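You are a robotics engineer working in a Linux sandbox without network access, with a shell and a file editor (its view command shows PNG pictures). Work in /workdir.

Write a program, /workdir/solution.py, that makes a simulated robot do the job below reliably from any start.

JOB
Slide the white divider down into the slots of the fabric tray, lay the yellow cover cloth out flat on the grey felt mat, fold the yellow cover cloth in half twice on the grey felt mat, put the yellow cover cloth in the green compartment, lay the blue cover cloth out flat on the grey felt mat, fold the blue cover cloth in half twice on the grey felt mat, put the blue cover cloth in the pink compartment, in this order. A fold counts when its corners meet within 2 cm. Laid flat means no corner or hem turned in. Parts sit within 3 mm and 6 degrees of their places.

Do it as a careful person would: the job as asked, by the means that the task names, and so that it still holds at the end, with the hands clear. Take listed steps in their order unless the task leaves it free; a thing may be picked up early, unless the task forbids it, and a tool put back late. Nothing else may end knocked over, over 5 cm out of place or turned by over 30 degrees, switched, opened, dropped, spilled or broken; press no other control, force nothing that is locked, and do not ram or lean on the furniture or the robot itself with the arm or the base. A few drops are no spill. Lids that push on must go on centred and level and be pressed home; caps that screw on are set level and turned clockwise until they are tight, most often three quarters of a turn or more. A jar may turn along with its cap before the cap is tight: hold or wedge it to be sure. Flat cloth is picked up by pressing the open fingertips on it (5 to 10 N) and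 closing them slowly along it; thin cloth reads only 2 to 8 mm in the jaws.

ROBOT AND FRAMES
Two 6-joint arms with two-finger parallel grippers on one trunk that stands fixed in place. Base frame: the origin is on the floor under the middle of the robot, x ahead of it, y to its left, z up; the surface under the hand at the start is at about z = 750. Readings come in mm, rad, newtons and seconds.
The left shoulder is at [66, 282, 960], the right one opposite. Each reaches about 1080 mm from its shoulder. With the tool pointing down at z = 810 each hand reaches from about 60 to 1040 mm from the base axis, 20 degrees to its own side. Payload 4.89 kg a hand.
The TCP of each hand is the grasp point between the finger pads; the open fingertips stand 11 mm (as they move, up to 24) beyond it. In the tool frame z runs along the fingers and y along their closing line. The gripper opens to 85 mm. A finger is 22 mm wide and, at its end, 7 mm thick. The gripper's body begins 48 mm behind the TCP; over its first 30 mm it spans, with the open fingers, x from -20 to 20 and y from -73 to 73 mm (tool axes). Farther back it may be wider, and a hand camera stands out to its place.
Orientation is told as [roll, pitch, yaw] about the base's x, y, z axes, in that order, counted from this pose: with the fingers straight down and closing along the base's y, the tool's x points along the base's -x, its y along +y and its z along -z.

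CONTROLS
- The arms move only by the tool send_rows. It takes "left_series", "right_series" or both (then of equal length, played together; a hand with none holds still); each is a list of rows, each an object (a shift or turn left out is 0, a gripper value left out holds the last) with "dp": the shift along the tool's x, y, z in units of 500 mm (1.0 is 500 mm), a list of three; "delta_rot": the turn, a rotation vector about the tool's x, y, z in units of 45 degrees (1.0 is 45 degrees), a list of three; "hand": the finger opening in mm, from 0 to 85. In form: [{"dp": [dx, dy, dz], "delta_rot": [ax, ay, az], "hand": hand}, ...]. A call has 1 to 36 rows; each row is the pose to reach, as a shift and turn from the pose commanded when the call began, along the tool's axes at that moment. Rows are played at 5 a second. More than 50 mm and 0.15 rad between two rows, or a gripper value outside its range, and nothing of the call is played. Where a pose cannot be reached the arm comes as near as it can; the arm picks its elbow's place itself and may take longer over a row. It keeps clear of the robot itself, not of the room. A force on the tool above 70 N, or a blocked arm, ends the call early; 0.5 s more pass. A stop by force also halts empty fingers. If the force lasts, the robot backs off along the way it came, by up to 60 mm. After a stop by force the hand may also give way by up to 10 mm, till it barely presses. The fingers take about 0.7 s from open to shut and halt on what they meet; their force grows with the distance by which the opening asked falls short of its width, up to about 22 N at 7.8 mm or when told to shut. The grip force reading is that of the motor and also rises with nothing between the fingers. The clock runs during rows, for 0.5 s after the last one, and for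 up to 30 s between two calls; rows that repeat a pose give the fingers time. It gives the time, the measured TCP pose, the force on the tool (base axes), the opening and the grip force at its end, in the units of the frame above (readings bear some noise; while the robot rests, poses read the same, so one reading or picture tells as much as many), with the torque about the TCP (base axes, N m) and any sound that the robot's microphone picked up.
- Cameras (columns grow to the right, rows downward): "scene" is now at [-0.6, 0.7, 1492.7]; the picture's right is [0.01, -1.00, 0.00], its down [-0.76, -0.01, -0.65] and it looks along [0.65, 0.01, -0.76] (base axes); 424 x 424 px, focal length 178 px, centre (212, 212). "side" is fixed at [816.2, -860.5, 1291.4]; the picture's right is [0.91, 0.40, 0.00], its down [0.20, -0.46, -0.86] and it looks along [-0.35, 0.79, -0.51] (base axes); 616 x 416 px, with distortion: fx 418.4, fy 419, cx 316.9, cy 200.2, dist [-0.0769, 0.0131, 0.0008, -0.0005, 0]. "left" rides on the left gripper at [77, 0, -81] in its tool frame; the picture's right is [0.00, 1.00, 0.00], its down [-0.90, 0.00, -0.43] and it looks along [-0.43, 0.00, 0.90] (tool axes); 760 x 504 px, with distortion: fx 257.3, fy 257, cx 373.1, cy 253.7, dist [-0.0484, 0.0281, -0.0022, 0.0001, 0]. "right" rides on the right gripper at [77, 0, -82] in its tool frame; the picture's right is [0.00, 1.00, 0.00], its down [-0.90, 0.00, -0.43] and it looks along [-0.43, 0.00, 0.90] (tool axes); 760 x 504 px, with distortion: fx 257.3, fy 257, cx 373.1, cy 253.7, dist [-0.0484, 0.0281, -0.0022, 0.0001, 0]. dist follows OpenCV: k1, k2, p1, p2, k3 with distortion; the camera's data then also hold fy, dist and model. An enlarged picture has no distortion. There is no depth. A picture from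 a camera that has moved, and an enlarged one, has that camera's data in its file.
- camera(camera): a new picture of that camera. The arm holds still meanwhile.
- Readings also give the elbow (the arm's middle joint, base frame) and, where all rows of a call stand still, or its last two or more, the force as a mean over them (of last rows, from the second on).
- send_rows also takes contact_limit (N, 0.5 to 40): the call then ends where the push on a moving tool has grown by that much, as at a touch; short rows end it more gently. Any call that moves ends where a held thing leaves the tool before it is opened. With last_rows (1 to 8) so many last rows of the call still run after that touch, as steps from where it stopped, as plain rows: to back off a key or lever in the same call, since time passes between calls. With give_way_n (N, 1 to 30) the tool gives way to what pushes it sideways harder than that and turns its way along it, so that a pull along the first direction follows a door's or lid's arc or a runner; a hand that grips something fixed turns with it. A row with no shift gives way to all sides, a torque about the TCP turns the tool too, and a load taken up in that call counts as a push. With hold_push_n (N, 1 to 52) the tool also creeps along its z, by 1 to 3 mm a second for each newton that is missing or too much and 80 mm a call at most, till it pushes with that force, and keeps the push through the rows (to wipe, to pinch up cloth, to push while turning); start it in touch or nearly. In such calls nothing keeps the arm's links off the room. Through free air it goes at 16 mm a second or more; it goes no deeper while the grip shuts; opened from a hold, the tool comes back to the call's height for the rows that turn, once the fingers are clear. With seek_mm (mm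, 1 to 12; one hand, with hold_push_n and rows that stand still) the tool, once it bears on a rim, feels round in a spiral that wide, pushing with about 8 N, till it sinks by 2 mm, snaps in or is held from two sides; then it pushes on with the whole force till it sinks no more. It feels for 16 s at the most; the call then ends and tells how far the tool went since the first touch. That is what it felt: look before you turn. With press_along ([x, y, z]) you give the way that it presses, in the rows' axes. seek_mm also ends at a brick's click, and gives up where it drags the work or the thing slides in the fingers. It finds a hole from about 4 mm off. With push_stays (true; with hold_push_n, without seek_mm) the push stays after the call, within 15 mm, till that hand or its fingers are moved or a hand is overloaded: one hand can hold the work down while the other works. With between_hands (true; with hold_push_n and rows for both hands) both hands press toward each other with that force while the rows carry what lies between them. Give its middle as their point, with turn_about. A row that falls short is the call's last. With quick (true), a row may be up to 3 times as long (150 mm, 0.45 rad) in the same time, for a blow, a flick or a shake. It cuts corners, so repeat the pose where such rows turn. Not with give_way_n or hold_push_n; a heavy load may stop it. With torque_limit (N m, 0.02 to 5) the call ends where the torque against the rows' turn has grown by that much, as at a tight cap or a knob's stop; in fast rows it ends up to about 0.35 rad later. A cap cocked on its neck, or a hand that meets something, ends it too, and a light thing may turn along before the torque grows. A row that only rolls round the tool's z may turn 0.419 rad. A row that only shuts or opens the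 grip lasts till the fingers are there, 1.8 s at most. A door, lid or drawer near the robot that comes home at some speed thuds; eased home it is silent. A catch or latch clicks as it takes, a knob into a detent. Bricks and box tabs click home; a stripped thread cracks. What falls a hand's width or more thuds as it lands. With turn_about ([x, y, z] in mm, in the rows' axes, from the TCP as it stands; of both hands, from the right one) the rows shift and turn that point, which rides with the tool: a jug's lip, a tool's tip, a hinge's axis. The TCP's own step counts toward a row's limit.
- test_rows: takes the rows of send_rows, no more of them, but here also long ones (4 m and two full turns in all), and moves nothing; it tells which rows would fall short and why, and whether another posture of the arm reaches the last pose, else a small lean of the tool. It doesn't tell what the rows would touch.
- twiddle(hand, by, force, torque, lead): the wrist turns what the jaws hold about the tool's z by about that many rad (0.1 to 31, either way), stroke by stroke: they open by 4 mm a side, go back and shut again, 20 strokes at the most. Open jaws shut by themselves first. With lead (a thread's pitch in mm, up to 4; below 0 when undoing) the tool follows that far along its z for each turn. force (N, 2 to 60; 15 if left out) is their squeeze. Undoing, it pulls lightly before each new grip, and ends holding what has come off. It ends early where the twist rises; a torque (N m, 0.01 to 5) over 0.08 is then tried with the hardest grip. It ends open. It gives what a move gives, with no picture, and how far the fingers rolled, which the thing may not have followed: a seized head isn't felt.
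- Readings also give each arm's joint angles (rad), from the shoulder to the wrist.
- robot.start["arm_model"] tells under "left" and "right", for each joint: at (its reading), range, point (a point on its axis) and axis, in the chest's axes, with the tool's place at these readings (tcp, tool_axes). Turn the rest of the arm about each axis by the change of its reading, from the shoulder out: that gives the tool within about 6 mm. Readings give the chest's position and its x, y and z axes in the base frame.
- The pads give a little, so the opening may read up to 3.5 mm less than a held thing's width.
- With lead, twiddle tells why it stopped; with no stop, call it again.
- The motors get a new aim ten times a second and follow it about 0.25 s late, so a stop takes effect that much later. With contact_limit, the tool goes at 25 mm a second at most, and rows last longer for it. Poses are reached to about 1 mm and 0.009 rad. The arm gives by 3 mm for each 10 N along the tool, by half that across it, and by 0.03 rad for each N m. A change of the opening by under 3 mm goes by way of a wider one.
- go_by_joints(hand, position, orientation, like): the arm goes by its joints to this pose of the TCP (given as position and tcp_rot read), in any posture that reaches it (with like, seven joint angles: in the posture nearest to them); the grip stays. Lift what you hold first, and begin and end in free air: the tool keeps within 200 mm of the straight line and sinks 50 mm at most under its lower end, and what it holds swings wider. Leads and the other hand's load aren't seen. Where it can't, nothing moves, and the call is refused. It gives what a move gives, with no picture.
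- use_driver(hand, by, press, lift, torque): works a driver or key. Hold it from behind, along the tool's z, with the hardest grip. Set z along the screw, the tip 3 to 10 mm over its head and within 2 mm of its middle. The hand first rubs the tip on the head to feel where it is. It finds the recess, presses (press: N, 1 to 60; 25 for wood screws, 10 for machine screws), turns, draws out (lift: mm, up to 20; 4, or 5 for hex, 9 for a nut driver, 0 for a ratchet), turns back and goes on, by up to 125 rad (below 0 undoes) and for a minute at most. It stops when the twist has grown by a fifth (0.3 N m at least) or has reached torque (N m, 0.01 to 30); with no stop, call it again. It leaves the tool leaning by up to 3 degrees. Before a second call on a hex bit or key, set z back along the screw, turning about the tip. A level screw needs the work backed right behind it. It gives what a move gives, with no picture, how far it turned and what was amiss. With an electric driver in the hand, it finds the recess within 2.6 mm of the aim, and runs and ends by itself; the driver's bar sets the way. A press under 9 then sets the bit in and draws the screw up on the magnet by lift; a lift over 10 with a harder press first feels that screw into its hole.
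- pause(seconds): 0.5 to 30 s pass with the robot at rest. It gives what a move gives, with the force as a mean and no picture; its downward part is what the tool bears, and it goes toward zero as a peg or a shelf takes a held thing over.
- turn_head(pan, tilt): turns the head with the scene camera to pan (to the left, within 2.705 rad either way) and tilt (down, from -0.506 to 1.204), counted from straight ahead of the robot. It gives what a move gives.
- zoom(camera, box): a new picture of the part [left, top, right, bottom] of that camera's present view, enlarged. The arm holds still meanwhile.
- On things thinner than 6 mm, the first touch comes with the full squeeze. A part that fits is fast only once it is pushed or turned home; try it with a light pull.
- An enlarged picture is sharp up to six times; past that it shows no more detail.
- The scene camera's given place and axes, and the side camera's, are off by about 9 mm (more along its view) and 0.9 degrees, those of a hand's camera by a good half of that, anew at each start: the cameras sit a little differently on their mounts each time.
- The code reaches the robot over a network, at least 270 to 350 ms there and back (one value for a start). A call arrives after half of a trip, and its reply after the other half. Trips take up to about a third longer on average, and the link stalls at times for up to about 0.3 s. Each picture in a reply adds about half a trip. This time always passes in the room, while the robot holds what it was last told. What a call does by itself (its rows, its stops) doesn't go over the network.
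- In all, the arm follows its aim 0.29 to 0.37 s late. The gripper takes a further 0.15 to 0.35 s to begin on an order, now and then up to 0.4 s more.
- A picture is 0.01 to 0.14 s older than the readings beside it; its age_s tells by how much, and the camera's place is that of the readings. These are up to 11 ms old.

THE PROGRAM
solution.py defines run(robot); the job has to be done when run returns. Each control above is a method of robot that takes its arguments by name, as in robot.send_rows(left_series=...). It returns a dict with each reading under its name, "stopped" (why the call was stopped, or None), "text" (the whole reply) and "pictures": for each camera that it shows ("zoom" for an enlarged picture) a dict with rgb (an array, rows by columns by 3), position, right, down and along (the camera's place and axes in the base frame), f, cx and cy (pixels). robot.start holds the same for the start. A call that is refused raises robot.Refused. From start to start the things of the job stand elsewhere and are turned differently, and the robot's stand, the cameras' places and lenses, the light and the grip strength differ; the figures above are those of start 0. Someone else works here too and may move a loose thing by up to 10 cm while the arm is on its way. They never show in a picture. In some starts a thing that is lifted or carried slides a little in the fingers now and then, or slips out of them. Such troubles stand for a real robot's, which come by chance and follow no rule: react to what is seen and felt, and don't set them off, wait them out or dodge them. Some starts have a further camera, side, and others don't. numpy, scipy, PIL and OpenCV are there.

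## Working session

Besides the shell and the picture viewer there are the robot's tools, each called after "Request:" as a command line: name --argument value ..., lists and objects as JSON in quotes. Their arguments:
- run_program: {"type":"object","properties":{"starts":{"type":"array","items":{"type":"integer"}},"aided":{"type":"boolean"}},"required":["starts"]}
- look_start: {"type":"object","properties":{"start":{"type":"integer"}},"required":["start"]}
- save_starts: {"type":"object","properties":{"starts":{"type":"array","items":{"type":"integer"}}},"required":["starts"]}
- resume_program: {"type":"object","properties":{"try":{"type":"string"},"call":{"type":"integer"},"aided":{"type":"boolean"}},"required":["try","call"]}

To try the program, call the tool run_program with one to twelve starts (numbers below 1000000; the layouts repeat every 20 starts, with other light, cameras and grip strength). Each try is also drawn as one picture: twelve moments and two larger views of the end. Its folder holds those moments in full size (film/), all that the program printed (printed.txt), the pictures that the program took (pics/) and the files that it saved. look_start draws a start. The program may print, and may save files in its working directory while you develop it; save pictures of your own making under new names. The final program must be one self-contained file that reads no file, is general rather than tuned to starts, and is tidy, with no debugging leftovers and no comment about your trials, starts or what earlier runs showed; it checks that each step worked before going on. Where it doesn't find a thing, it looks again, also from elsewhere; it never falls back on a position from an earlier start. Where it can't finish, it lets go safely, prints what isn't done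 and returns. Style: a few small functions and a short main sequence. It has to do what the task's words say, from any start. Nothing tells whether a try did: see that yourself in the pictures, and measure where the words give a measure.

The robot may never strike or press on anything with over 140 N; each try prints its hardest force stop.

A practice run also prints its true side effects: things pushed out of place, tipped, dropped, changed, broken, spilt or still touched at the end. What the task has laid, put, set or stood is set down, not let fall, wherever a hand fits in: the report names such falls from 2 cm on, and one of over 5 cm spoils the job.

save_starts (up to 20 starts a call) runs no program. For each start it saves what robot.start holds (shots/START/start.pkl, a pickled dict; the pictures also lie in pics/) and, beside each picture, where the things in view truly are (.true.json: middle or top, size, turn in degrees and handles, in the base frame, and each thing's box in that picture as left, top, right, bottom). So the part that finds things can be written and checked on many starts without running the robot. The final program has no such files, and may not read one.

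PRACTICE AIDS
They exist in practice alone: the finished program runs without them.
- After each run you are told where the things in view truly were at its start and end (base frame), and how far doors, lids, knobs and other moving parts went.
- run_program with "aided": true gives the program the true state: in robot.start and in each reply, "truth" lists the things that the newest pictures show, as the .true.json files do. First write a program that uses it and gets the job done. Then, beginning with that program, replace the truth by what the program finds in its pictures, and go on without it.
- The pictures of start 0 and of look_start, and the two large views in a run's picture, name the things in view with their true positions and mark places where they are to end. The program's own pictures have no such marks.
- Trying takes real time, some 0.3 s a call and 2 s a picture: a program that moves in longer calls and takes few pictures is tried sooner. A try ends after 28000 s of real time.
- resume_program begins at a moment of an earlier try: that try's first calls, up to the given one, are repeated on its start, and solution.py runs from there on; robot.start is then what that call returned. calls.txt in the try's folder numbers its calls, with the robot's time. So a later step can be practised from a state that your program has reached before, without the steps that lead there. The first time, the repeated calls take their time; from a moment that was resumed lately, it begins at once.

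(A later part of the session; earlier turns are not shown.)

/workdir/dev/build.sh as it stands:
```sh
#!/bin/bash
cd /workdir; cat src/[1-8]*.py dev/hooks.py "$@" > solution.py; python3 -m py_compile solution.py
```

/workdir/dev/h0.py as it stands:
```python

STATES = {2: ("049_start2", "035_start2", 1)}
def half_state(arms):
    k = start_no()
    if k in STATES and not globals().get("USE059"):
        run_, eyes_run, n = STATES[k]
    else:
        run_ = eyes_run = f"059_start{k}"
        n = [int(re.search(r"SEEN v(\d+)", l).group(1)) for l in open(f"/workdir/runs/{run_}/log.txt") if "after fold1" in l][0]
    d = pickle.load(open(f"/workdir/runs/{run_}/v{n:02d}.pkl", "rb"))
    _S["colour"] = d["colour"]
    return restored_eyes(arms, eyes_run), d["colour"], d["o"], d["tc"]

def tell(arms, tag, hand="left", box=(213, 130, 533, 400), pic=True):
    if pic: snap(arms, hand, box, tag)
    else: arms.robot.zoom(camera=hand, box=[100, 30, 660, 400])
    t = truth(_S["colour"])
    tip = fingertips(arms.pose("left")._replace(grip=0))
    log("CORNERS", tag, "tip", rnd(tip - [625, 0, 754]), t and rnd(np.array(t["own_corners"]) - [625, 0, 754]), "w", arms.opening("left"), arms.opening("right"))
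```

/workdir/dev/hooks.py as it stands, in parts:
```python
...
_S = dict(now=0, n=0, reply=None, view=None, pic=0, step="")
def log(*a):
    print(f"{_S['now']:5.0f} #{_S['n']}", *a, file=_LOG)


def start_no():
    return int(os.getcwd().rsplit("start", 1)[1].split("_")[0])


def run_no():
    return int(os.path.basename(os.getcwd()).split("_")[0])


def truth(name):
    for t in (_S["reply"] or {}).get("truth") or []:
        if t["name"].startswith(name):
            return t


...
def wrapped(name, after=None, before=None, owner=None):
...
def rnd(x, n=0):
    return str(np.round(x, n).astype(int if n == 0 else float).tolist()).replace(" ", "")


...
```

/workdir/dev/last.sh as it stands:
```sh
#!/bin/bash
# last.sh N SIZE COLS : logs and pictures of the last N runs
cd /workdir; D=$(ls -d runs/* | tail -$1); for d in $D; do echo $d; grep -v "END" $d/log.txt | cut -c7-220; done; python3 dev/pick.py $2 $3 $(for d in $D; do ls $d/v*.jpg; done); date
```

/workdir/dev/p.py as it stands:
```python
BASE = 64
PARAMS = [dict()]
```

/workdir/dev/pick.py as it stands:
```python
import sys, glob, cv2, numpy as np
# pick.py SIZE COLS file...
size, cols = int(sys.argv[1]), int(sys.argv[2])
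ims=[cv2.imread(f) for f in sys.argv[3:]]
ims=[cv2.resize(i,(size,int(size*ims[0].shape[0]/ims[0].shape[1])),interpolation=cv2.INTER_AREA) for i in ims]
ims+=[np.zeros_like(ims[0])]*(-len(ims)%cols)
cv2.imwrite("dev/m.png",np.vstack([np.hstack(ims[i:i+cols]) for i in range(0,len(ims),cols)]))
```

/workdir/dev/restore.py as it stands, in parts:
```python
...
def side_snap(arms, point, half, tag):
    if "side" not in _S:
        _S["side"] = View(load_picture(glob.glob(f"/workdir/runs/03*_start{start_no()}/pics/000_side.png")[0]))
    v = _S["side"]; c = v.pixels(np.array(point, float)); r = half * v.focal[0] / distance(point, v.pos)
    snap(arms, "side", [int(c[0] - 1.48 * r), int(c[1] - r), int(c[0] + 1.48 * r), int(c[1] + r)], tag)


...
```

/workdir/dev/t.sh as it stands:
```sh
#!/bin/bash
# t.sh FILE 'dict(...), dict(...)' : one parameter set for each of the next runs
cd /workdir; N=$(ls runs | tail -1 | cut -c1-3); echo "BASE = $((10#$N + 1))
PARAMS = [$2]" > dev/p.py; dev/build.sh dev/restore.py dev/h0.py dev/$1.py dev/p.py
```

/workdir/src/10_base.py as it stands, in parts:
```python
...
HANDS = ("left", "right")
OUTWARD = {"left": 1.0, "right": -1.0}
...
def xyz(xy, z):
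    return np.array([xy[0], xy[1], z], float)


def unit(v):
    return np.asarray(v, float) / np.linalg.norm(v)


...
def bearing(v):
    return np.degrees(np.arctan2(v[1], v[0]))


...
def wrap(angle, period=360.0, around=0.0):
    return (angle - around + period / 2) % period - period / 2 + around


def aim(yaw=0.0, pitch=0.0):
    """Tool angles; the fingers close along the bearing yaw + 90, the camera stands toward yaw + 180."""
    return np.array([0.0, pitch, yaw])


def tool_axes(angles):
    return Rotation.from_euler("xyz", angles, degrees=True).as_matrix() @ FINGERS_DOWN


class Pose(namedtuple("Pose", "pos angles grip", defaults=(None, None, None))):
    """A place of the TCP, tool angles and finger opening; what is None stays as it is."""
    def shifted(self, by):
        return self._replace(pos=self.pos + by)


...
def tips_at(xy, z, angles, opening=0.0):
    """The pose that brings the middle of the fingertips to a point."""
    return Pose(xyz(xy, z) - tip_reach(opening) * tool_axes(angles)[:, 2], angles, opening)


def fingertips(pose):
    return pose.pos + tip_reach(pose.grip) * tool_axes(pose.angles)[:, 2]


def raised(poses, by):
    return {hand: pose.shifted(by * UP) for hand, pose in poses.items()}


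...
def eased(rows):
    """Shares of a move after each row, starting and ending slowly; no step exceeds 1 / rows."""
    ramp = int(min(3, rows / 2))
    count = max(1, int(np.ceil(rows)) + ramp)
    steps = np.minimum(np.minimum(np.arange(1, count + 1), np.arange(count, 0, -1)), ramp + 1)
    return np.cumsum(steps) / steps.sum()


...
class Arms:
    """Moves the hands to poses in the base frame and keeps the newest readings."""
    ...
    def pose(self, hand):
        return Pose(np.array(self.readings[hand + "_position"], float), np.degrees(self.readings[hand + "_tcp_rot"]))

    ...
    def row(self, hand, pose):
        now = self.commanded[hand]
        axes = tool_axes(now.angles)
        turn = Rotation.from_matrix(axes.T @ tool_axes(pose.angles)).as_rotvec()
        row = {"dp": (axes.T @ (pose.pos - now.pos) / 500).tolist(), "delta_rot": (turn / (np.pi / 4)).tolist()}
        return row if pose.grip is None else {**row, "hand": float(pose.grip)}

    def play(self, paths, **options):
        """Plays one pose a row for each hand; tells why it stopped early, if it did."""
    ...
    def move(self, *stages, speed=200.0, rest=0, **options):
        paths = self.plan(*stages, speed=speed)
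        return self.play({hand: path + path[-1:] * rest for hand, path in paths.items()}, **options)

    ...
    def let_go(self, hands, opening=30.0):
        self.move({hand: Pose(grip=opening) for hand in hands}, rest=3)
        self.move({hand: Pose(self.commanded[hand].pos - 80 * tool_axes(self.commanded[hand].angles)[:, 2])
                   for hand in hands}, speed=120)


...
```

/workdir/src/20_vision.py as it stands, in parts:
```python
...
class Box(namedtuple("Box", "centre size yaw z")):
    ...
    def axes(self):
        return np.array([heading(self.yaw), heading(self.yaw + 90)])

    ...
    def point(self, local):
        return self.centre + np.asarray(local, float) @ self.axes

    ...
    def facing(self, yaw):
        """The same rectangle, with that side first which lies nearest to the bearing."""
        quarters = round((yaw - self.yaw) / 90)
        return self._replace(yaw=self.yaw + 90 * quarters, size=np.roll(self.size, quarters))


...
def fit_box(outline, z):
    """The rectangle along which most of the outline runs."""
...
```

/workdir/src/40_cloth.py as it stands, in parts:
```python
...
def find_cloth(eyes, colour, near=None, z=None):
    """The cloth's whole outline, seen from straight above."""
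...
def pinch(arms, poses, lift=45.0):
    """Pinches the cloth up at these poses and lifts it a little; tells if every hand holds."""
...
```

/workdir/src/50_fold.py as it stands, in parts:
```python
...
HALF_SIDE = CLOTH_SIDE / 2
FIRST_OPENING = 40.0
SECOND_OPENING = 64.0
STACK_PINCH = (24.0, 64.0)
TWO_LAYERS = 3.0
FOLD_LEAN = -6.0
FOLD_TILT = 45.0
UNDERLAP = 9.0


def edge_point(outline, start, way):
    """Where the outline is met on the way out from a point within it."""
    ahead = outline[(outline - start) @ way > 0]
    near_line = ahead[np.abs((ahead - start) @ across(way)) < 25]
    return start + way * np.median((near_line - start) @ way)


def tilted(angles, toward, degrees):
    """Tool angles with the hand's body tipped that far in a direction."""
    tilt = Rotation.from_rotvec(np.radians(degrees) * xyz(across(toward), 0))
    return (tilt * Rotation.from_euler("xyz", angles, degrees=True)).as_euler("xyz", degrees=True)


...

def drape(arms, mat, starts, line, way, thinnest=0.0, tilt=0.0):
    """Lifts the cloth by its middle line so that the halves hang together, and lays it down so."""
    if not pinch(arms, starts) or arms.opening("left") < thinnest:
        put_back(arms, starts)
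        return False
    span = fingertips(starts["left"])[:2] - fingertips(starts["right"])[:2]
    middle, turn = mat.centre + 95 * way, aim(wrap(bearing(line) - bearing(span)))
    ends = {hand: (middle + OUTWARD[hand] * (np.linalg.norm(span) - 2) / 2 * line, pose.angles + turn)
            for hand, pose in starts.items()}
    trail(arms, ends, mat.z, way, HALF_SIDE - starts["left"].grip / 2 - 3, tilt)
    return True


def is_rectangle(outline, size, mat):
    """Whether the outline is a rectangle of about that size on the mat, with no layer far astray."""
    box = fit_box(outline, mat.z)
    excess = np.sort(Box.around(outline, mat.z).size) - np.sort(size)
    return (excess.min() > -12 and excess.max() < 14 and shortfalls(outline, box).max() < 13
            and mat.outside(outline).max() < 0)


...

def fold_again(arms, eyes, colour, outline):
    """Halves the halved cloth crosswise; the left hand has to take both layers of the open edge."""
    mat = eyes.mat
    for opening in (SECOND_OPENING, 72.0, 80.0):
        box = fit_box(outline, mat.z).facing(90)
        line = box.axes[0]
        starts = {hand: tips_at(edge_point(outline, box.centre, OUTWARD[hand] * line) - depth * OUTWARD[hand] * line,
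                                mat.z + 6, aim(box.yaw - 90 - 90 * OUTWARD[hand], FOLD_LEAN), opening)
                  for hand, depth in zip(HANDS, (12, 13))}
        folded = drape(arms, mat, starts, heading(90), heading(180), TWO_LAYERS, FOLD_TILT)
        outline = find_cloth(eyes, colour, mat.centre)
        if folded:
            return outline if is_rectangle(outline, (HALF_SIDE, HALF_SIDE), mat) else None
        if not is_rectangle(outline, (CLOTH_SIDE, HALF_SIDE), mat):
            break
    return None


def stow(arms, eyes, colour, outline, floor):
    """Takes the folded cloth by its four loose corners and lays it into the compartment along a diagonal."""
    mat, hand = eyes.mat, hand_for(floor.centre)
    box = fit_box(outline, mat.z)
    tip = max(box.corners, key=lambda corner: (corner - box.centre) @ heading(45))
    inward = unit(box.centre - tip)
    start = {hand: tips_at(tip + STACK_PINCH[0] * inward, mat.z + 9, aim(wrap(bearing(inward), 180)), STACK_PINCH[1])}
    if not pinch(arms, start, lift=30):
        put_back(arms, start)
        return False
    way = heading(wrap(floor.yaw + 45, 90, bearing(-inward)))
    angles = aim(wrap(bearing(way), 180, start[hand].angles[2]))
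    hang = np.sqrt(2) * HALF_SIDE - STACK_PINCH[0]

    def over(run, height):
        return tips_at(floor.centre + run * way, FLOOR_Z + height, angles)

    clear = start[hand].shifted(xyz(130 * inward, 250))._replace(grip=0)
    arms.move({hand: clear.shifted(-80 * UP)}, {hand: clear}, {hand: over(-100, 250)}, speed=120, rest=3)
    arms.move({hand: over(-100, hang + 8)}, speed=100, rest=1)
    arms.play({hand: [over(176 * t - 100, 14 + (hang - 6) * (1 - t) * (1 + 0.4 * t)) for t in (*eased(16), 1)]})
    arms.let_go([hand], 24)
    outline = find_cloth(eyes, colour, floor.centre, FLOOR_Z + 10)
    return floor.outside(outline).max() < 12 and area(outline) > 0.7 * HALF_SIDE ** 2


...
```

View /workdir/dev/m.png

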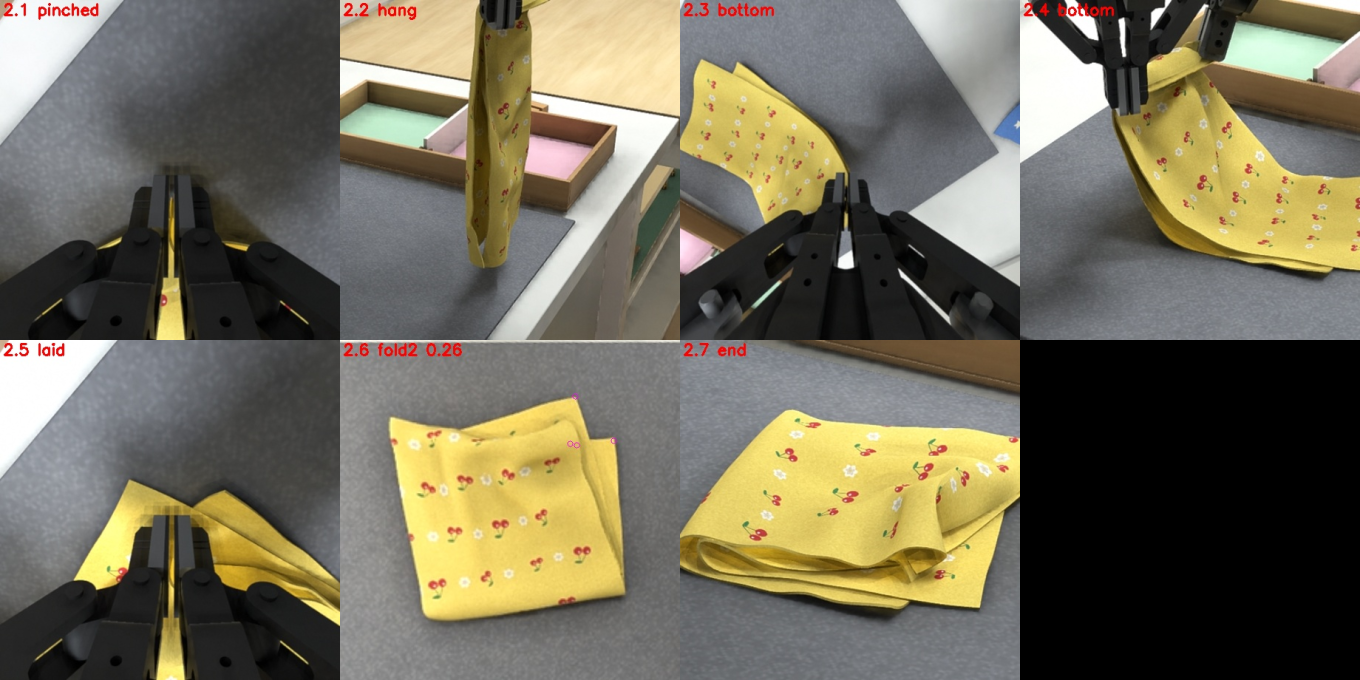

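```bash
cd /workdir; cat > dev/h1.py <<'EOF'

END, DEPTH, OPEN, LEAN, TILT, OVER, SKEW, REL, RDEPTH, RLEAN, ARC, PICS = 1, 22, 66, 0, 30, -35, 45, 16, 18, -15, 0.62, 0
SWEEP, LOOSE, LOW, STROKE = 60, 14, 12, 0

@guarded
def run(robot):
    globals().update(PARAMS[run_no() - BASE]); log("PARAMS", PARAMS[run_no() - BASE])
    arms = Arms(robot); eyes, colour, outline, tc0 = half_state(arms); mat = eyes.mat; _S["step"] = "fold2"
    log("HALF", rnd(tc0 - [625, 0, 754]))
    box = fit_box(outline, mat.z).facing(0); out = END * box.axes[0]
    starts, spots = {}, {}
    for h, depth, lean in zip(HANDS, (DEPTH, RDEPTH), (LEAN, RLEAN)):
        side = OUTWARD[h] * box.axes[1]
        tip = box.centre + out * box.size[0] / 2 + side * box.size[1] / 2
        inward = -np.cos(np.radians(SKEW)) * out - np.sin(np.radians(SKEW)) * side
        spots[h] = tip + depth * unit(-out - side)
        starts[h] = tips_at(spots[h], mat.z + 6, aim(bearing(inward), lean), OPEN)
    away = unwrapped(tilted(starts["right"].angles, -box.axes[1], 12), starts["right"].angles)
    arms.move(raised({"left": starts["left"].shifted([0, 90, 0]), "right": starts["right"]}, 80))
    if not pinch(arms, {"right": starts["right"]}, lift=10): return
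    starts["right"] = tips_at(spots["right"], mat.z + 10, away)
    arms.move({"right": starts["right"]})
    tell(arms, "right held", pic=False)
    if not pinch(arms, {"left": starts["left"]}, lift=15): return
    tell(arms, "pinched", pic=PICS)
    r = box.size[0] / 2 - DEPTH * 0.707
    def at(t):
        run_ = (2 * r + OVER) * (1 - np.cos(np.pi * t)) / 2
        z = np.interp(t, [0, 1], [24, REL]) + ARC * r * np.sin(np.pi * t)
        return {h: tips_at(spots[h] - out * run_, mat.z + z, unwrapped(tilted(starts[h].angles, -out, TILT * min(1, 1.3 * t)), starts[h].angles)) for h in HANDS}
    rows = [at(t) for t in eased(24)]
    arms.play({h: [r_[h] for r_ in rows] for h in HANDS})
    tell(arms, "laid", pic=PICS)
    if SWEEP:
        arms.move({h: Pose(grip=LOOSE) for h in HANDS}, rest=3)
        arms.move({h: Pose(arms.commanded[h].pos + xyz(-out * 12, LOW - REL)) for h in HANDS},
                  {h: Pose(arms.commanded[h].pos + xyz(-out * SWEEP, LOW - REL)) for h in HANDS}, speed=50)
        tell(arms, "swept", pic=PICS)
    arms.let_go(HANDS, 26)
    o = find_cloth(eyes, colour, mat.centre)
    side_snap(arms, xyz(o.mean(0), 760), 80, "end")
    if STROKE:
        b = fit_box(o, mat.z); edge = edge_point(o, b.centre, -out)
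        def p(s, z): return {"left": tips_at(edge + s * out, mat.z + z, aim(box.yaw), 84)}
        arms.move(p(75, 70)); arms.move(p(75, STROKE), p(-35, STROKE), speed=50); arms.move(p(-35, 70))
        o = find_cloth(eyes, colour, mat.centre)
        side_snap(arms, xyz(o.mean(0), 760), 80, "end")

def unwrapped(angles, near):
    return wrap(angles, 360, near)
EOF
dev/t.sh h1 'dict(), dict(SWEEP=0, TILT=0, OVER=-50, STROKE=9)'
```

```text
(no output)
```

Request:
resume_program --try "049_start2" --call 133 --aided true

```text
start 2: the program ran to its end; ended at 417 s after 25 calls; force stops 0; side effects: none; picture: runs/065_start2/film.png
truly, at the start (base frame, mm): white divider middle [615.0, -475.0, 779.0], turned -13.0 degrees; yellow cover cloth middle [556.0, 307.0, 767.0], its own corners [[517.0, 301.0, 752.0], [540.0, 397.0, 751.0], [505.0, 247.0, 774.0], [600.0, 181.0, 751.0]], 27% lying open; grey felt mat top [625.0, -15.0, 754.0], turned -90.0 degrees; green compartment top [723.0, -315.0, 757.0], turned -90.0 degrees; blue cover cloth middle [750.0, 308.0, 766.0], its own corners [[645.0, 335.0, 751.0], [712.0, 268.0, 751.0], [785.0, 182.0, 751.0], [804.0, 389.0, 751.0]], 35% lying open; pink compartment top [544.0, -315.0, 757.0], turned -90.0 degrees; fabric tray middle [633.0, -315.0, 770.0], turned -90.0 degrees; slotted stand middle [615.0, -475.0, 760.0], turned -103.0 degrees; light switch rocker middle [1036.0, 200.0, 1143.0], turned to 7.0 degrees (shut -7.0, open 7.0)
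truly, at the end (base frame, mm): white divider middle [632.0, -315.0, 780.0], turned -90.0 degrees; yellow cover cloth middle [506.0, -53.0, 761.0], its own corners [[450.0, 16.0, 758.0], [485.0, 14.0, 755.0], [508.0, 7.0, 766.0], [482.0, 14.0, 778.0]], 22% lying open; grey felt mat top [625.0, -15.0, 754.0], turned -90.0 degrees; green compartment top [722.0, -315.0, 757.0], turned -90.0 degrees; blue cover cloth middle [750.0, 308.0, 766.0], its own corners [[645.0, 335.0, 751.0], [712.0, 268.0, 751.0], [785.0, 182.0, 751.0], [804.0, 389.0, 751.0]], 35% lying open; pink compartment top [543.0, -315.0, 757.0], turned -90.0 degrees; fabric tray middle [633.0, -315.0, 770.0], turned -90.0 degrees
truly, parts that move: light switch rocker turns from -7 (shut) to 7 (open) degrees: 7 at the start, 7 to 7 on the way, 7 at the end
```

Request:
resume_program --try "049_start2" --call 133 --aided true

```text
start 2: the program ran to its end; ended at 422 s after 28 calls; force stops 0; side effects: none; picture: runs/066_start2/film.png
truly, at the start (base frame, mm): white divider middle [615.0, -475.0, 779.0], turned -13.0 degrees; yellow cover cloth middle [556.0, 307.0, 767.0], its own corners [[517.0, 301.0, 752.0], [540.0, 397.0, 751.0], [505.0, 247.0, 774.0], [600.0, 181.0, 751.0]], 27% lying open; grey felt mat top [625.0, -15.0, 754.0], turned -90.0 degrees; green compartment top [723.0, -315.0, 757.0], turned -90.0 degrees; blue cover cloth middle [750.0, 308.0, 766.0], its own corners [[645.0, 335.0, 751.0], [712.0, 268.0, 751.0], [785.0, 182.0, 751.0], [804.0, 389.0, 751.0]], 35% lying open; pink compartment top [544.0, -315.0, 757.0], turned -90.0 degrees; fabric tray middle [633.0, -315.0, 770.0], turned -90.0 degrees; slotted stand middle [615.0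, -475.0, 760.0], turned -103.0 degrees; light switch rocker middle [1036.0, 200.0, 1143.0], turned to 7.0 degrees (shut -7.0, open 7.0)
truly, at the end (base frame, mm): white divider middle [632.0, -315.0, 780.0], turned -90.0 degrees; yellow cover cloth middle [560.0, -52.0, 761.0], its own corners [[506.0, 15.0, 769.0], [505.0, 15.0, 760.0], [573.0, 8.0, 767.0], [565.0, 9.0, 777.0]], 23% lying open; grey felt mat top [625.0, -15.0, 754.0], turned -90.0 degrees; green compartment top [722.0, -315.0, 757.0], turned -90.0 degrees; blue cover cloth middle [750.0, 308.0, 766.0], its own corners [[645.0, 335.0, 751.0], [712.0, 268.0, 751.0], [785.0, 182.0, 751.0], [804.0, 389.0, 751.0]], 35% lying open; pink compartment top [543.0, -315.0, 757.0], turned -90.0 degrees; fabric tray middle [633.0, -315.0, 770.0], turned -90.0 degrees
truly, parts that move: light switch rocker turns from -7 (shut) to 7 (open) degrees: 7 at the start, 7 to 7 on the way, 7 at the end
```

```bash
cd /workdir; dev/last.sh 2 260 6
```

```text
runs/065_start2
#0 PARAMS {}
#0 HALF [[-137,12,14],[-137,10,4],[140,11,4],[138,14,3]]
#6 PINCH fold2 True r[755,-113]y135o66 w3.3 g21
#8 CORNERS right held tip [125,90,76] [[-132,11,14],[-133,9,5],[143,0,11],[142,2,12]] w 65.9 2.8
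#14 PINCH fold2 True l[749,0]y-135o66 w2.8 g21
#15 CORNERS pinched tip [122,-1,8] [[-123,16,14],[-124,14,5],[132,10,7],[128,5,22]] w 2.8 3.0
#17 CORNERS laid tip [-84,1,17] [[-121,14,12],[-121,15,1],[-75,11,21],[-86,7,32]] w 2.8 2.3
#20 CORNERS swept tip [-145,5,11] [[-175,17,4],[-139,15,1],[-126,10,15],[-149,9,27]] w 13.5 14.2
#24 SEEN v1 yellow after fold2 A=0.21 box[138,119] around[142,128] short[3,4,6,9] dent-13 | open 0.22 top 781 SPREAD 59 flat59 [[-31,3,8],[4,1,5],[27,-6,16],[1,1,28]]
runs/066_start2
#0 PARAMS {'SWEEP': 0, 'TILT': 0, 'OVER': -50, 'STROKE': 9}
#0 HALF [[-137,12,14],[-137,10,4],[140,11,4],[138,14,3]]
#6 PINCH fold2 True r[755,-113]y135o66 w3.3 g21
#8 CORNERS right held tip [125,90,76] [[-132,11,14],[-133,9,5],[143,0,11],[142,2,12]] w 65.9 2.8
#14 PINCH fold2 True l[749,0]y-135o66 w2.8 g21
#15 CORNERS pinched tip [122,-1,8] [[-123,16,14],[-124,14,5],[132,10,7],[128,5,22]] w 2.8 3.0
#17 CORNERS laid tip [-70,1,16] [[-118,14,19],[-119,15,9],[-60,11,15],[-64,7,30]] w 2.8 2.1
#21 SEEN v1 yellow after fold2 A=0.21 box[139,119] around[141,123] short[3,0,2,4] dent-3 | open 0.23 top 785 SPREAD 69 flat68 [[-31,3,19],[-32,3,10],[36,-4,17],[28,-3,27]]
#23 !! left hand out of reach, approached as far as the arm can: row 12 (row 12: the arm would meet the other arm; short by 7.0 w=84.5,84.6
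#24 !! left hand out of reach, approached as far as the arm can: row 2 (row 2: the arm would meet the other arm; short by 5.0 m w=84.5,84.6
#25 !! left hand out of reach, approached as far as the arm can: row 1 (row 1: the arm would meet the other arm; short by 20.0  w=84.5,84.6
#27 SEEN v3 yellow after fold2 A=0.21 box[139,119] around[141,122] short[3,1,2,4] dent-3 | open 0.23 top 785 SPREAD 69 flat68 [[-31,3,19],[-32,3,10],[36,-4,17],[28,-3,27]]
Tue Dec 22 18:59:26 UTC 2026
```

View /workdir/dev/m.png

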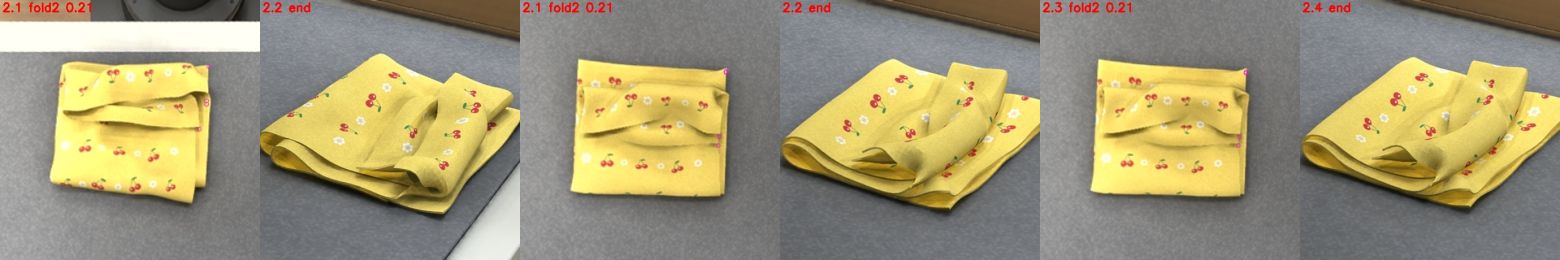

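```bash
cd /workdir; grep -E "SPREAD" runs/0[345]*/log.txt | sed -E 's/runs\///; s/\/log.txt: *[0-9]+ #[0-9]+ SEEN//; s/ (yellow|blue) after//; s/box.*\| open//' | cut -c1-130 | tail -52; grep -E "HALF|SLIP" runs/059_start{2,9,10,11}/log.txt | cut -c10-150
```

```text
030_start10/log.txt:SPREAD 14.0
031_start10/log.txt:SPREAD 20.0
035_start0 v10 fold2 A=0.26  0.26 top 781 SPREAD 60 flat59 [[-9,4,5],[-14,1,11],[-18,2,16],[40,-6,5]]
035_start0 v11 stow A=0.27  0.27 top 795 SPREAD 125 flat124 [[-12,16,8],[-19,19,21],[-22,32,23],[52,-67,8]]
035_start4 v8 fold2 A=0.26  0.26 top 786 SPREAD 37 flat37 [[-5,16,15],[-8,6,19],[2,-20,12],[11,-1,5]]
035_start4 v9 stow A=0.24  0.26 top 782 SPREAD 18 flat16 [[-6,7,21],[-4,1,24],[4,-6,16],[6,-1,9]]
036_start2 v3 fold2 A=0.27  0.29 top 792 SPREAD 128 flat127 [[-56,-6,22],[-30,-13,11],[70,9,5],[18,9,18]]
037_start11 v3 fold2 A=0.28  0.28 top 791 SPREAD 64 flat62 [[26,4,7],[11,10,5],[-35,-8,20],[-3,-7,6]]
038_start11 v4 fold2 A=0.25  0.25 top 776 SPREAD 21 flat17 [[-4,-2,6],[0,-1,8],[6,9,16],[-2,-6,5]]
039_start2 v4 fold2 A=0.26  0.29 top 782 SPREAD 68 flat68 [[-23,-12,19],[-24,-26,12],[26,20,5],[20,19,5]]
040_start2 v3 fold2 A=0.26  0.26 top 775 SPREAD 39 flat39 [[-9,4,23],[8,-23,8],[7,16,5],[-5,4,18]]
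041_start2 v3 fold2 A=0.33  0.33 top 787 SPREAD 176 flat176 [[-52,13,11],[-71,-66,18],[85,15,5],[39,39,5]]
042_start2 v7 fold2 A=0.24  0.26 top 780 SPREAD 27 flat26 [[-3,-2,24],[-6,-8,10],[10,12,5],[-2,-1,20]]
043_start11 v7 fold2 A=0.27  0.27 top 782 SPREAD 25 flat25 [[6,6,5],[6,10,6],[-6,-4,19],[-6,-12,5]]
044_start2 v2 fold2 A=0.24  0.24 top 791 SPREAD 66 flat66 [[-3,38,7],[-9,-22,9],[14,-26,5],[-3,11,15]]
044_start2 v3 fold2 A=0.23  0.24 top 792 SPREAD 64 flat64 [[-4,34,8],[-9,-24,12],[13,-28,5],[1,17,12]]
045_start11 v2 fold2 A=0.50  0.5 top 765 SPREAD 279 flat279 [[1,-140,5],[0,139,5],[1,138,15],[-1,-138,5]]
045_start11 v3 fold2 A=0.49  0.49 top 779 SPREAD 274 flat274 [[5,-139,5],[-2,135,5],[-1,133,29],[-3,-130,5]]
046_start4 v2 fold2 A=0.31  0.32 top 788 SPREAD 143 flat143 [[50,59,8],[-72,-5,5],[-46,-29,23],[68,-26,5]]
046_start4 v3 fold2 A=0.31  0.32 top 789 SPREAD 131 flat131 [[42,48,8],[-60,10,5],[-44,-21,23],[62,-37,5]]
047_start2 v2 fold2 A=0.26  0.26 top 775 SPREAD 24 flat24 [[-2,1,24],[-2,4,16],[-8,-9,5],[11,5,8]]
047_start2 v4 fold2 A=0.24  0.24 top 789 SPREAD 30 flat13 [[0,6,38],[0,4,26],[-6,-2,26],[4,-6,11]]
048_start2 v8 fold2 A=0.26  0.26 top 779 SPREAD 27 flat27 [[-3,3,21],[-3,3,13],[-8,-11,5],[14,5,9]]
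048_start2 v10 fold2 A=0.26  0.26 top 779 SPREAD 27 flat27 [[-3,4,18],[-4,3,12],[-8,-11,5],[14,5,9]]
048_start2 v12 fold2 A=0.26  0.26 top 779 SPREAD 27 flat27 [[-4,4,18],[-4,3,11],[-8,-11,5],[14,5,9]]
049_start2 v7 fold2 A=0.25  0.25 top 785 SPREAD 37 flat36 [[1,3,20],[-11,-10,8],[-7,-4,5],[18,12,12]]
057_start2 v1 fold2 A=0.25  0.25 top 777 SPREAD 40 flat38 [[-10,-2,22],[-9,0,12],[-7,-5,5],[27,8,11]]
057_start2 v2 fold2 A=0.25  0.25 top 777 SPREAD 36 flat35 [[-9,-2,23],[-8,1,12],[-7,-5,5],[25,6,13]]
057_start2 v3 fold2 A=0.25  0.25 top 776 SPREAD 32 flat31 [[-7,0,23],[-5,2,13],[-8,-6,5],[21,4,13]]
058_start2 v3 fold2 A=0.25  0.26 top 780 SPREAD 29 flat27 [[-7,6,5],[-1,1,5],[12,-13,17],[-3,5,9]]
059_start0 v16 fold2 A=0.31  0.32 top 781 SPREAD 93 flat93 [[-14,28,6],[10,-31,5],[25,-38,13],[-22,42,13]]
059_start10 v8 fold2 A=0.27  0.27 top 785 SPREAD 29 flat28 [[-4,4,13],[-13,9,11],[6,-7,5],[11,-6,5]]
059_start11 v8 fold2 A=0.27  0.28 top 782 SPREAD 32 flat32 [[10,-4,6],[-7,1,22],[-12,14,10],[9,-10,5]]
059_start2 v13 fold2 A=0.27  0.27 top 775 SPREAD 53 flat53 [[24,-24,10],[-3,6,10],[-14,12,12],[-6,6,9]]
059_start6 v8 fold2 A=0.30  0.3 top 784 SPREAD 103 flat102 [[6,33,8],[-12,46,14],[-28,-34,5],[35,-45,20]]
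059_start9 v9 fold2 A=0.29  0.29 top 776 SPREAD 32 flat29 [[12,4,5],[-3,11,18],[-13,2,5],[5,-17,5]]
start2/log.txt:  436 #153 HALF [[144,4,8],[139,13,10],[-132,7,7],[-134,10,5]]
start2/log.txt:  454 #160 SLIP [[123,-17,8],[101,-1,7],[-82,12,7],[-94,12,6]]
start9/log.txt:  287 #110 HALF [[138,9,5],[135,8,18],[-140,14,9],[-140,8,6]]
start9/log.txt:  305 #116 SLIP [[110,8,5],[96,11,17],[-100,8,10],[-112,-3,12]]
start10/log.txt:  245 #93 HALF [[139,14,10],[-135,14,11],[-134,8,11],[141,13,10]]
start10/log.txt:  268 #100 SLIP [[98,6,6],[-100,1,6],[-107,-6,13],[112,-1,12]]
start11/log.txt:  257 #94 HALF [[136,12,5],[133,10,18],[-137,11,14],[-118,2,18]]
start11/log.txt:  280 #101 SLIP [[113,-6,5],[96,-4,18],[-99,0,16],[-93,-10,19]]
```

```bash
cd /workdir; dev/t.sh h1 'dict(SWEEP=0, TILT=65, OVER=-15, REL=28, PICS=1), dict(SWEEP=0, TILT=52, OVER=-15, REL=40, PICS=1, DEPTH=19, OPEN=62, RDEPTH=15)'
```

```text
(no output)
```

Request:
resume_program --try "049_start2" --call 133 --aided true

```text
start 2: the program ran to its end; ended at 405 s after 22 calls; force stops 0; side effects: none; picture: runs/067_start2/film.png
truly, at the start (base frame, mm): white divider middle [615.0, -475.0, 779.0], turned -13.0 degrees; yellow cover cloth middle [556.0, 307.0, 767.0], its own corners [[517.0, 301.0, 752.0], [540.0, 397.0, 751.0], [505.0, 247.0, 774.0], [600.0, 181.0, 751.0]], 27% lying open; grey felt mat top [625.0, -15.0, 754.0], turned -90.0 degrees; green compartment top [723.0, -315.0, 757.0], turned -90.0 degrees; blue cover cloth middle [750.0, 308.0, 766.0], its own corners [[645.0, 335.0, 751.0], [712.0, 268.0, 751.0], [785.0, 182.0, 751.0], [804.0, 389.0, 751.0]], 35% lying open; pink compartment top [544.0, -315.0, 757.0], turned -90.0 degrees; fabric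 tray middle [633.0, -315.0, 770.0], turned -90.0 degrees; slotted stand middle [615.0, -475.0, 760.0], turned -103.0 degrees; light switch rocker middle [1036.0, 200.0, 1143.0], turned to 7.0 degrees (shut -7.0, open 7.0)
truly, at the end (base frame, mm): white divider middle [632.0, -315.0, 780.0], turned -90.0 degrees; yellow cover cloth middle [544.0, -51.0, 761.0], its own corners [[505.0, 17.0, 763.0], [504.0, 15.0, 755.0], [470.0, 7.0, 770.0], [458.0, 11.0, 757.0]], 27% lying open; grey felt mat top [625.0, -15.0, 754.0], turned -90.0 degrees; green compartment top [722.0, -315.0, 757.0], turned -90.0 degrees; blue cover cloth middle [750.0, 308.0, 766.0], its own corners [[645.0, 335.0, 751.0], [712.0, 268.0, 751.0], [785.0, 182.0, 751.0], [804.0, 389.0, 751.0]], 35% lying open; pink compartment top [543.0, -315.0, 757.0], turned -90.0 degrees; fabric tray middle [633.0, -315.0, 770.0], turned -90.0 degrees; slotted stand middle [615.0, -475.0, 760.0], turned -103.0 degrees
truly, parts that move: light switch rocker turns from -7 (shut) to 7 (open) degrees: 7 at the start, 7 to 7 on the way, 7 at the end
```

Request:
resume_program --try "049_start2" --call 133 --aided true

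```text
start 2: the program ran to its end; ended at 406 s after 22 calls; force stops 0; side effects: none; picture: runs/068_start2/film.png
truly, at the start (base frame, mm): white divider middle [615.0, -475.0, 779.0], turned -13.0 degrees; yellow cover cloth middle [556.0, 307.0, 767.0], its own corners [[517.0, 301.0, 752.0], [540.0, 397.0, 751.0], [505.0, 247.0, 774.0], [600.0, 181.0, 751.0]], 27% lying open; grey felt mat top [625.0, -15.0, 754.0], turned -90.0 degrees; green compartment top [723.0, -315.0, 757.0], turned -90.0 degrees; blue cover cloth middle [750.0, 308.0, 766.0], its own corners [[645.0, 335.0, 751.0], [712.0, 268.0, 751.0], [785.0, 182.0, 751.0], [804.0, 389.0, 751.0]], 35% lying open; pink compartment top [544.0, -315.0, 757.0], turned -90.0 degrees; fabric tray middle [633.0, -315.0, 770.0], turned -90.0 degrees; slotted stand middle [615.0, -475.0, 760.0], turned -103.0 degrees; light switch rocker middle [1036.0, 200.0, 1143.0], turned to 7.0 degrees (shut -7.0, open 7.0)
truly, at the end (base frame, mm): white divider middle [632.0, -315.0, 780.0], turned -90.0 degrees; yellow cover cloth middle [549.0, -51.0, 760.0], its own corners [[500.0, 14.0, 762.0], [498.0, 12.0, 755.0], [561.0, 10.0, 762.0], [535.0, 12.0, 769.0]], 22% lying open; grey felt mat top [625.0, -15.0, 754.0], turned -90.0 degrees; green compartment top [722.0, -315.0, 757.0], turned -90.0 degrees; blue cover cloth middle [750.0, 308.0, 766.0], its own corners [[645.0, 335.0, 751.0], [712.0, 268.0, 751.0], [785.0, 182.0, 751.0], [804.0, 389.0, 751.0]], 35% lying open; pink compartment top [543.0, -315.0, 757.0], turned -90.0 degrees; fabric tray middle [633.0, -315.0, 770.0], turned -90.0 degrees; slotted stand middle [615.0, -475.0, 760.0], turned -103.0 degrees
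truly, parts that move: light switch rocker turns from -7 (shut) to 7 (open) degrees: 7 at the start, 7 to 7 on the way, 7 at the end
```

```bash
cd /workdir; dev/last.sh 2 300 5; grep -h "out of reach" runs/06[78]*/calls.txt | head -3 | cut -c1-400
```

```text
runs/067_start2
#0 PARAMS {'SWEEP': 0, 'TILT': 65, 'OVER': -15, 'REL': 28, 'PICS': 1}
#0 HALF [[-137,12,14],[-137,10,4],[140,11,4],[138,14,3]]
#6 PINCH fold2 True r[755,-113]y135o66 w3.3 g21
#8 CORNERS right held tip [125,90,76] [[-132,11,14],[-133,9,5],[143,0,11],[142,2,12]] w 65.9 2.8
#14 PINCH fold2 True l[749,0]y-135o66 w2.8 g21
#15 CORNERS pinched tip [122,-1,8] [[-123,16,14],[-124,14,5],[132,10,7],[128,5,22]] w 2.8 3.0
#17 CORNERS laid tip [-105,1,28] [[-119,16,11],[-121,15,1],[-99,11,36],[-115,7,39]] w 2.8 2.3
#19 !! left hand out of reach, approached as far as the arm can: row 3 (row 3: the arm would meet the robot's body; short by 23 w=25.5,26.2
#20 !! left hand out of reach, approached as far as the arm can: row 7 (row 7: the arm would meet the other arm; short by 13.0  w=25.5,84.5
#21 SEEN v3 yellow after fold2 A=0.09 box[97,70] around[99,70] short[1,7,0,0] dent-4 | open 0.27 top 791 SPREAD 48 flat47 [[21,4,13],[20,2,5],[-14,-6,20],[-26,-2,7]]
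runs/068_start2
#0 PARAMS {'SWEEP': 0, 'TILT': 52, 'OVER': -15, 'REL': 40, 'PICS': 1, 'DEPTH': 19, 'OPEN': 62, 'RDEPTH': 15}
#0 HALF [[-137,12,14],[-137,10,4],[140,11,4],[138,14,3]]
#6 PINCH fold2 True r[757,-116]y135o62 w2.4 g21
#8 CORNERS right held tip [127,92,78] [[-133,11,14],[-134,9,5],[143,5,6],[141,7,6]] w 61.9 2.4
#14 PINCH fold2 True l[751,2]y-135o62 w3.1 g21
#15 CORNERS pinched tip [124,1,9] [[-128,13,14],[-129,11,5],[134,11,7],[132,10,19]] w 3.1 2.4
#17 CORNERS laid tip [-107,1,39] [[-125,12,12],[-127,12,1],[-98,10,45],[-105,11,48]] w 3.1 2.4
#20 !! left hand out of reach, approached as far as the arm can: row 9 (row 9: the arm would meet the other arm; short by 15.0  w=26.1,85.2
#21 SEEN v3 yellow after fold2 A=0.07 box[100,52] around[101,53] short[1,4,1,1] dent-3 | open 0.22 top 785 SPREAD 63 flat63 [[-24,2,12],[-26,0,5],[38,-2,12],[12,0,19]]
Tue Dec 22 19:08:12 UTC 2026
```

View /workdir/dev/m.png

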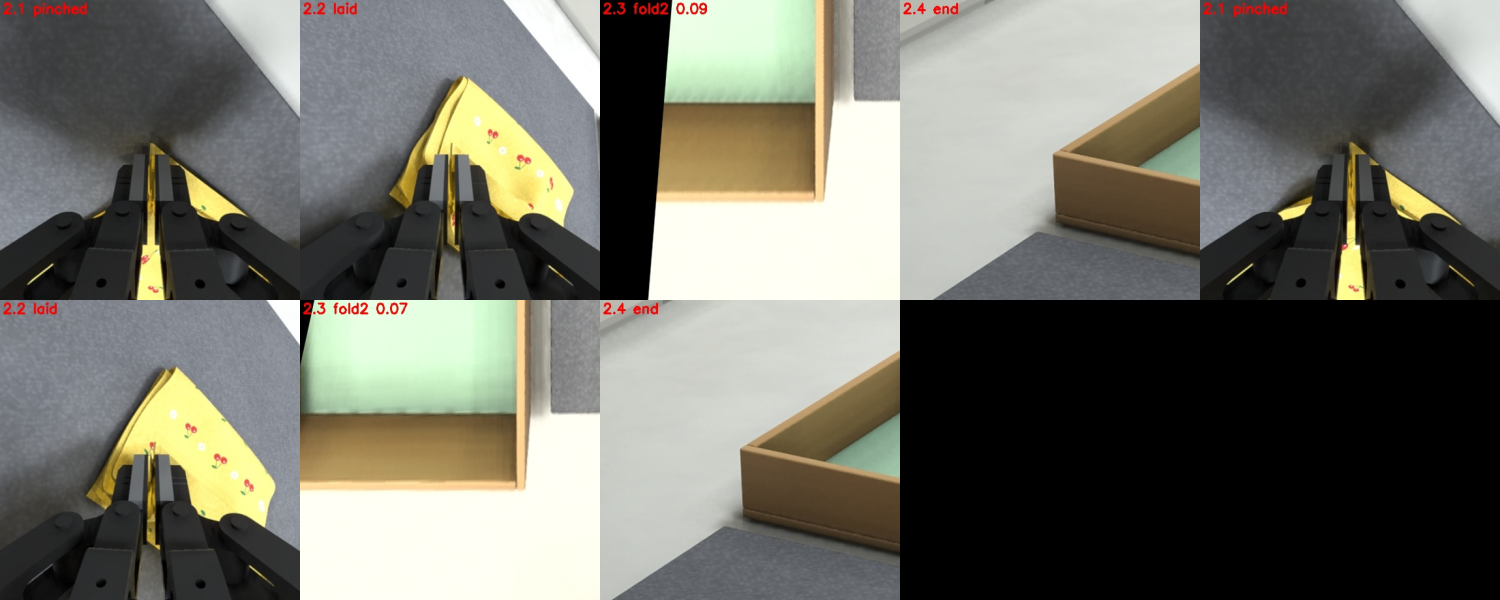

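```bash
cd /workdir; cp -r src old/src_1910; python3 - <<'EOF'
import re
s = open('src/50_fold.py').read()
a = s.index('def fold_again'); b = s.index('def stow')
new = '''def take_end(arms, mat, box):
    """Pinches the two far corners, one after the other; gives the hands' poses, or None."""
    holds, spread_out = {}, {}
    for hand, (depth, opening), drawn in zip(HANDS, END_PINCHES, (0, DRAWN)):
        outward = unit(box.axes[0] + OUTWARD[hand] * box.axes[1])
        spot = box.point(box.size / 2 * [1, OUTWARD[hand]] + [0, drawn]) - depth * outward
        spread_out[hand] = tips_at(spot, mat.z + 6, aim(bearing(-outward), LEANS[hand]), opening)
        holds[hand] = tips_at(spot, mat.z + 10, tilted(spread_out[hand].angles, OUTWARD[hand] * box.axes[1], SPLAYS[hand]))
    arms.move(raised({"left": spread_out["left"], "right": spread_out["right"].shifted([0, -90, 0])}, 80))
    for hand in HANDS:
        if not pinch(arms, {hand: spread_out[hand]}, lift=8):
            return None
        arms.move({hand: holds[hand]})
    return holds


def turn_over(arms, mat, holds, way, run):
    """Carries the held end over in an arc; the hands tip over with it, so that its hem is turned too."""
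    def stage(share):
        height = np.interp(share, [0, 1], [14, FLIP_HEIGHT]) + ARC * np.sin(np.pi * share)
        return {hand: tips_at(fingertips(pose)[:2] + way * run * (1 - np.cos(np.pi * share)) / 2, mat.z + height,
                              tilted(pose.angles, way, FLIP_TILT * min(1, 1.4 * share))) for hand, pose in holds.items()}
    rows = [stage(share) for share in (*eased(22), 1)]
    arms.play({hand: [row[hand] for row in rows] for hand in HANDS})
    before_release(arms)
    arms.move({hand: Pose(grip=RELEASE) for hand in HANDS}, rest=3)
    clear = {hand: Pose(pose.pos - 30 * tool_axes(pose.angles)[:, 2]) for hand, pose in rows[-1].items()}
    arms.move(clear, speed=60)
    arms.move({hand: Pose(pose.pos + [50, 60 * OUTWARD[hand], 90], holds[hand].angles) for hand, pose in clear.items()})


def before_release(arms):
    pass


def fold_again(arms, eyes, colour, outline):
    """Halves the halved cloth crosswise by turning its far end over onto its near end."""
    mat = eyes.mat
    box = fit_box(outline, mat.z).facing(0)
    holds = take_end(arms, mat, box)
    turn_over(arms, mat, holds, -box.axes[0], box.size[0] - SHORT)
    outline = find_cloth(eyes, colour, mat.centre)
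    return outline if is_rectangle(outline, (HALF_SIDE, HALF_SIDE), mat) else None


'''
s = s[:a] + new + s[b:]
s = s.replace('''FOLD_LEAN = -6.0
FOLD_TILT = 45.0
UNDERLAP = 9.0
''', '''UNDERLAP = 0.0
END_PINCHES = ((21.0, 64.0), (17.0, 62.0))
DRAWN, SHORT, FLIP_HEIGHT, FLIP_TILT, ARC, RELEASE = 8.0, 86.0, 28.0, 70.0, 72.0, 24.0
LEANS, SPLAYS = {"left": 0.0, "right": -8.0}, {"left": 18.0, "right": 0.0}
''').replace('SECOND_OPENING = 64.0\n', '').replace('TWO_LAYERS = 3.0\n', '')
s = s.replace('''    return (tilt * Rotation.from_euler("xyz", angles, degrees=True)).as_euler("xyz", degrees=True)''',
 '''    return wrap((tilt * Rotation.from_euler("xyz", angles, degrees=True)).as_euler("xyz", degrees=True), 360, angles)''')
s = s.replace("def drape(arms, mat, starts, line, way, thinnest=0.0, tilt=0.0):", "def drape(arms, mat, starts, line, way, tilt=0.0):").replace(''' or arms.opening("left") < thinnest''', '')
open('src/50_fold.py', 'w').write(s)
EOF
cat > dev/h3.py <<'EOF'

PICS = 0
wrapped("take_end", lambda r, arms, *a: tell(arms, "pinched", pic=PICS))
wrapped("before_release", lambda r, arms: tell(arms, "laid", pic=PICS))

@guarded
def run(robot):
    globals().update(PARAMS[run_no() - BASE]); log("PARAMS", PARAMS[run_no() - BASE])
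    arms = Arms(robot); eyes, colour, outline, tc0 = half_state(arms); mat = eyes.mat; _S["step"] = "fold2"
    log("HALF", rnd(tc0 - [625, 0, 754]))
    fold_again(arms, eyes, colour, outline)
    if "side" in robot.start.get("pictures", {}) or start_no() == 2:
        side_snap(arms, xyz(truth(colour)["centre"], 760), 80, "end")
EOF
dev/t.sh h3 'dict(), dict(), dict()'
```

```text
(no output)
```

Request:
resume_program --try "049_start2" --call 133 --aided true

```text
start 2: the program ran to its end; ended at 418 s after 22 calls; force stops 0; side effects: none; picture: runs/069_start2/film.png
truly, at the start (base frame, mm): white divider middle [615.0, -475.0, 779.0], turned -13.0 degrees; yellow cover cloth middle [556.0, 307.0, 767.0], its own corners [[517.0, 301.0, 752.0], [540.0, 397.0, 751.0], [505.0, 247.0, 774.0], [600.0, 181.0, 751.0]], 27% lying open; grey felt mat top [625.0, -15.0, 754.0], turned -90.0 degrees; green compartment top [723.0, -315.0, 757.0], turned -90.0 degrees; blue cover cloth middle [750.0, 308.0, 766.0], its own corners [[645.0, 335.0, 751.0], [712.0, 268.0, 751.0], [785.0, 182.0, 751.0], [804.0, 389.0, 751.0]], 35% lying open; pink compartment top [544.0, -315.0, 757.0], turned -90.0 degrees; fabric tray middle [633.0, -315.0, 770.0], turned -90.0 degrees; slotted stand middle [615.0, -475.0, 760.0], turned -103.0 degrees; light switch rocker middle [1036.0, 200.0, 1143.0], turned to 7.0 degrees (shut -7.0, open 7.0)
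truly, at the end (base frame, mm): white divider middle [632.0, -315.0, 780.0], turned -90.0 degrees; yellow cover cloth middle [568.0, -44.0, 762.0], its own corners [[493.0, 13.0, 769.0], [493.0, 12.0, 759.0], [613.0, 0.0, 794.0], [562.0, 35.0, 780.0]], 26% lying open; grey felt mat top [625.0, -15.0, 754.0], turned -90.0 degrees; green compartment top [722.0, -315.0, 757.0], turned -90.0 degrees; blue cover cloth middle [750.0, 308.0, 766.0], its own corners [[645.0, 335.0, 751.0], [712.0, 268.0, 751.0], [785.0, 182.0, 751.0], [804.0, 389.0, 751.0]], 35% lying open; pink compartment top [543.0, -315.0, 757.0], turned -90.0 degrees; fabric tray middle [633.0, -315.0, 770.0], turned -90.0 degrees
truly, parts that move: light switch rocker turns from -7 (shut) to 7 (open) degrees: 7 at the start, 7 to 7 on the way, 7 at the end
```

Request:
resume_program --try "059_start10" --call 93 --aided true

```text
start 10: the program ran to its end; ended at 314 s after 23 calls; force stops 0; side effects: none; picture: runs/070_start10/film.png
truly, at the start (base frame, mm): white divider middle [629.0, -497.0, 779.0], turned 21.0 degrees; yellow cover cloth middle [556.0, 307.0, 767.0], its own corners [[517.0, 301.0, 752.0], [540.0, 397.0, 751.0], [505.0, 247.0, 774.0], [600.0, 181.0, 751.0]], 27% lying open; grey felt mat top [625.0, -15.0, 754.0], turned -90.0 degrees; green compartment top [723.0, -315.0, 757.0], turned -90.0 degrees; blue cover cloth middle [750.0, 308.0, 766.0], its own corners [[645.0, 335.0, 751.0], [712.0, 268.0, 751.0], [785.0, 182.0, 751.0], [804.0, 389.0, 751.0]], 35% lying open; pink compartment top [544.0, -315.0, 757.0], turned -90.0 degrees; fabric tray middle [633.0, -315.0, 770.0], turned -90.0 degrees; slotted stand middle [629.0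, -497.0, 760.0], turned -69.0 degrees; light switch rocker middle [1036.0, 200.0, 1143.0], turned to 7.0 degrees (shut -7.0, open 7.0)
truly, at the end (base frame, mm): white divider middle [629.0, -497.0, 779.0], turned 21.0 degrees; yellow cover cloth middle [562.0, -47.0, 761.0], its own corners [[550.0, 22.0, 773.0], [497.0, 14.0, 760.0], [498.0, 9.0, 760.0], [608.0, -8.0, 772.0]], 24% lying open; grey felt mat top [625.0, -15.0, 754.0], turned -90.0 degrees; green compartment top [723.0, -315.0, 757.0], turned -90.0 degrees; blue cover cloth middle [750.0, 308.0, 766.0], its own corners [[645.0, 335.0, 751.0], [712.0, 268.0, 751.0], [785.0, 182.0, 751.0], [804.0, 389.0, 751.0]], 35% lying open; pink compartment top [544.0, -315.0, 757.0], turned -90.0 degrees; fabric tray middle [633.0, -315.0, 770.0], turned -90.0 degrees
truly, parts that move: light switch rocker turns from -7 (shut) to 7 (open) degrees: 7 at the start, 7 to 7 on the way, 7 at the end
```

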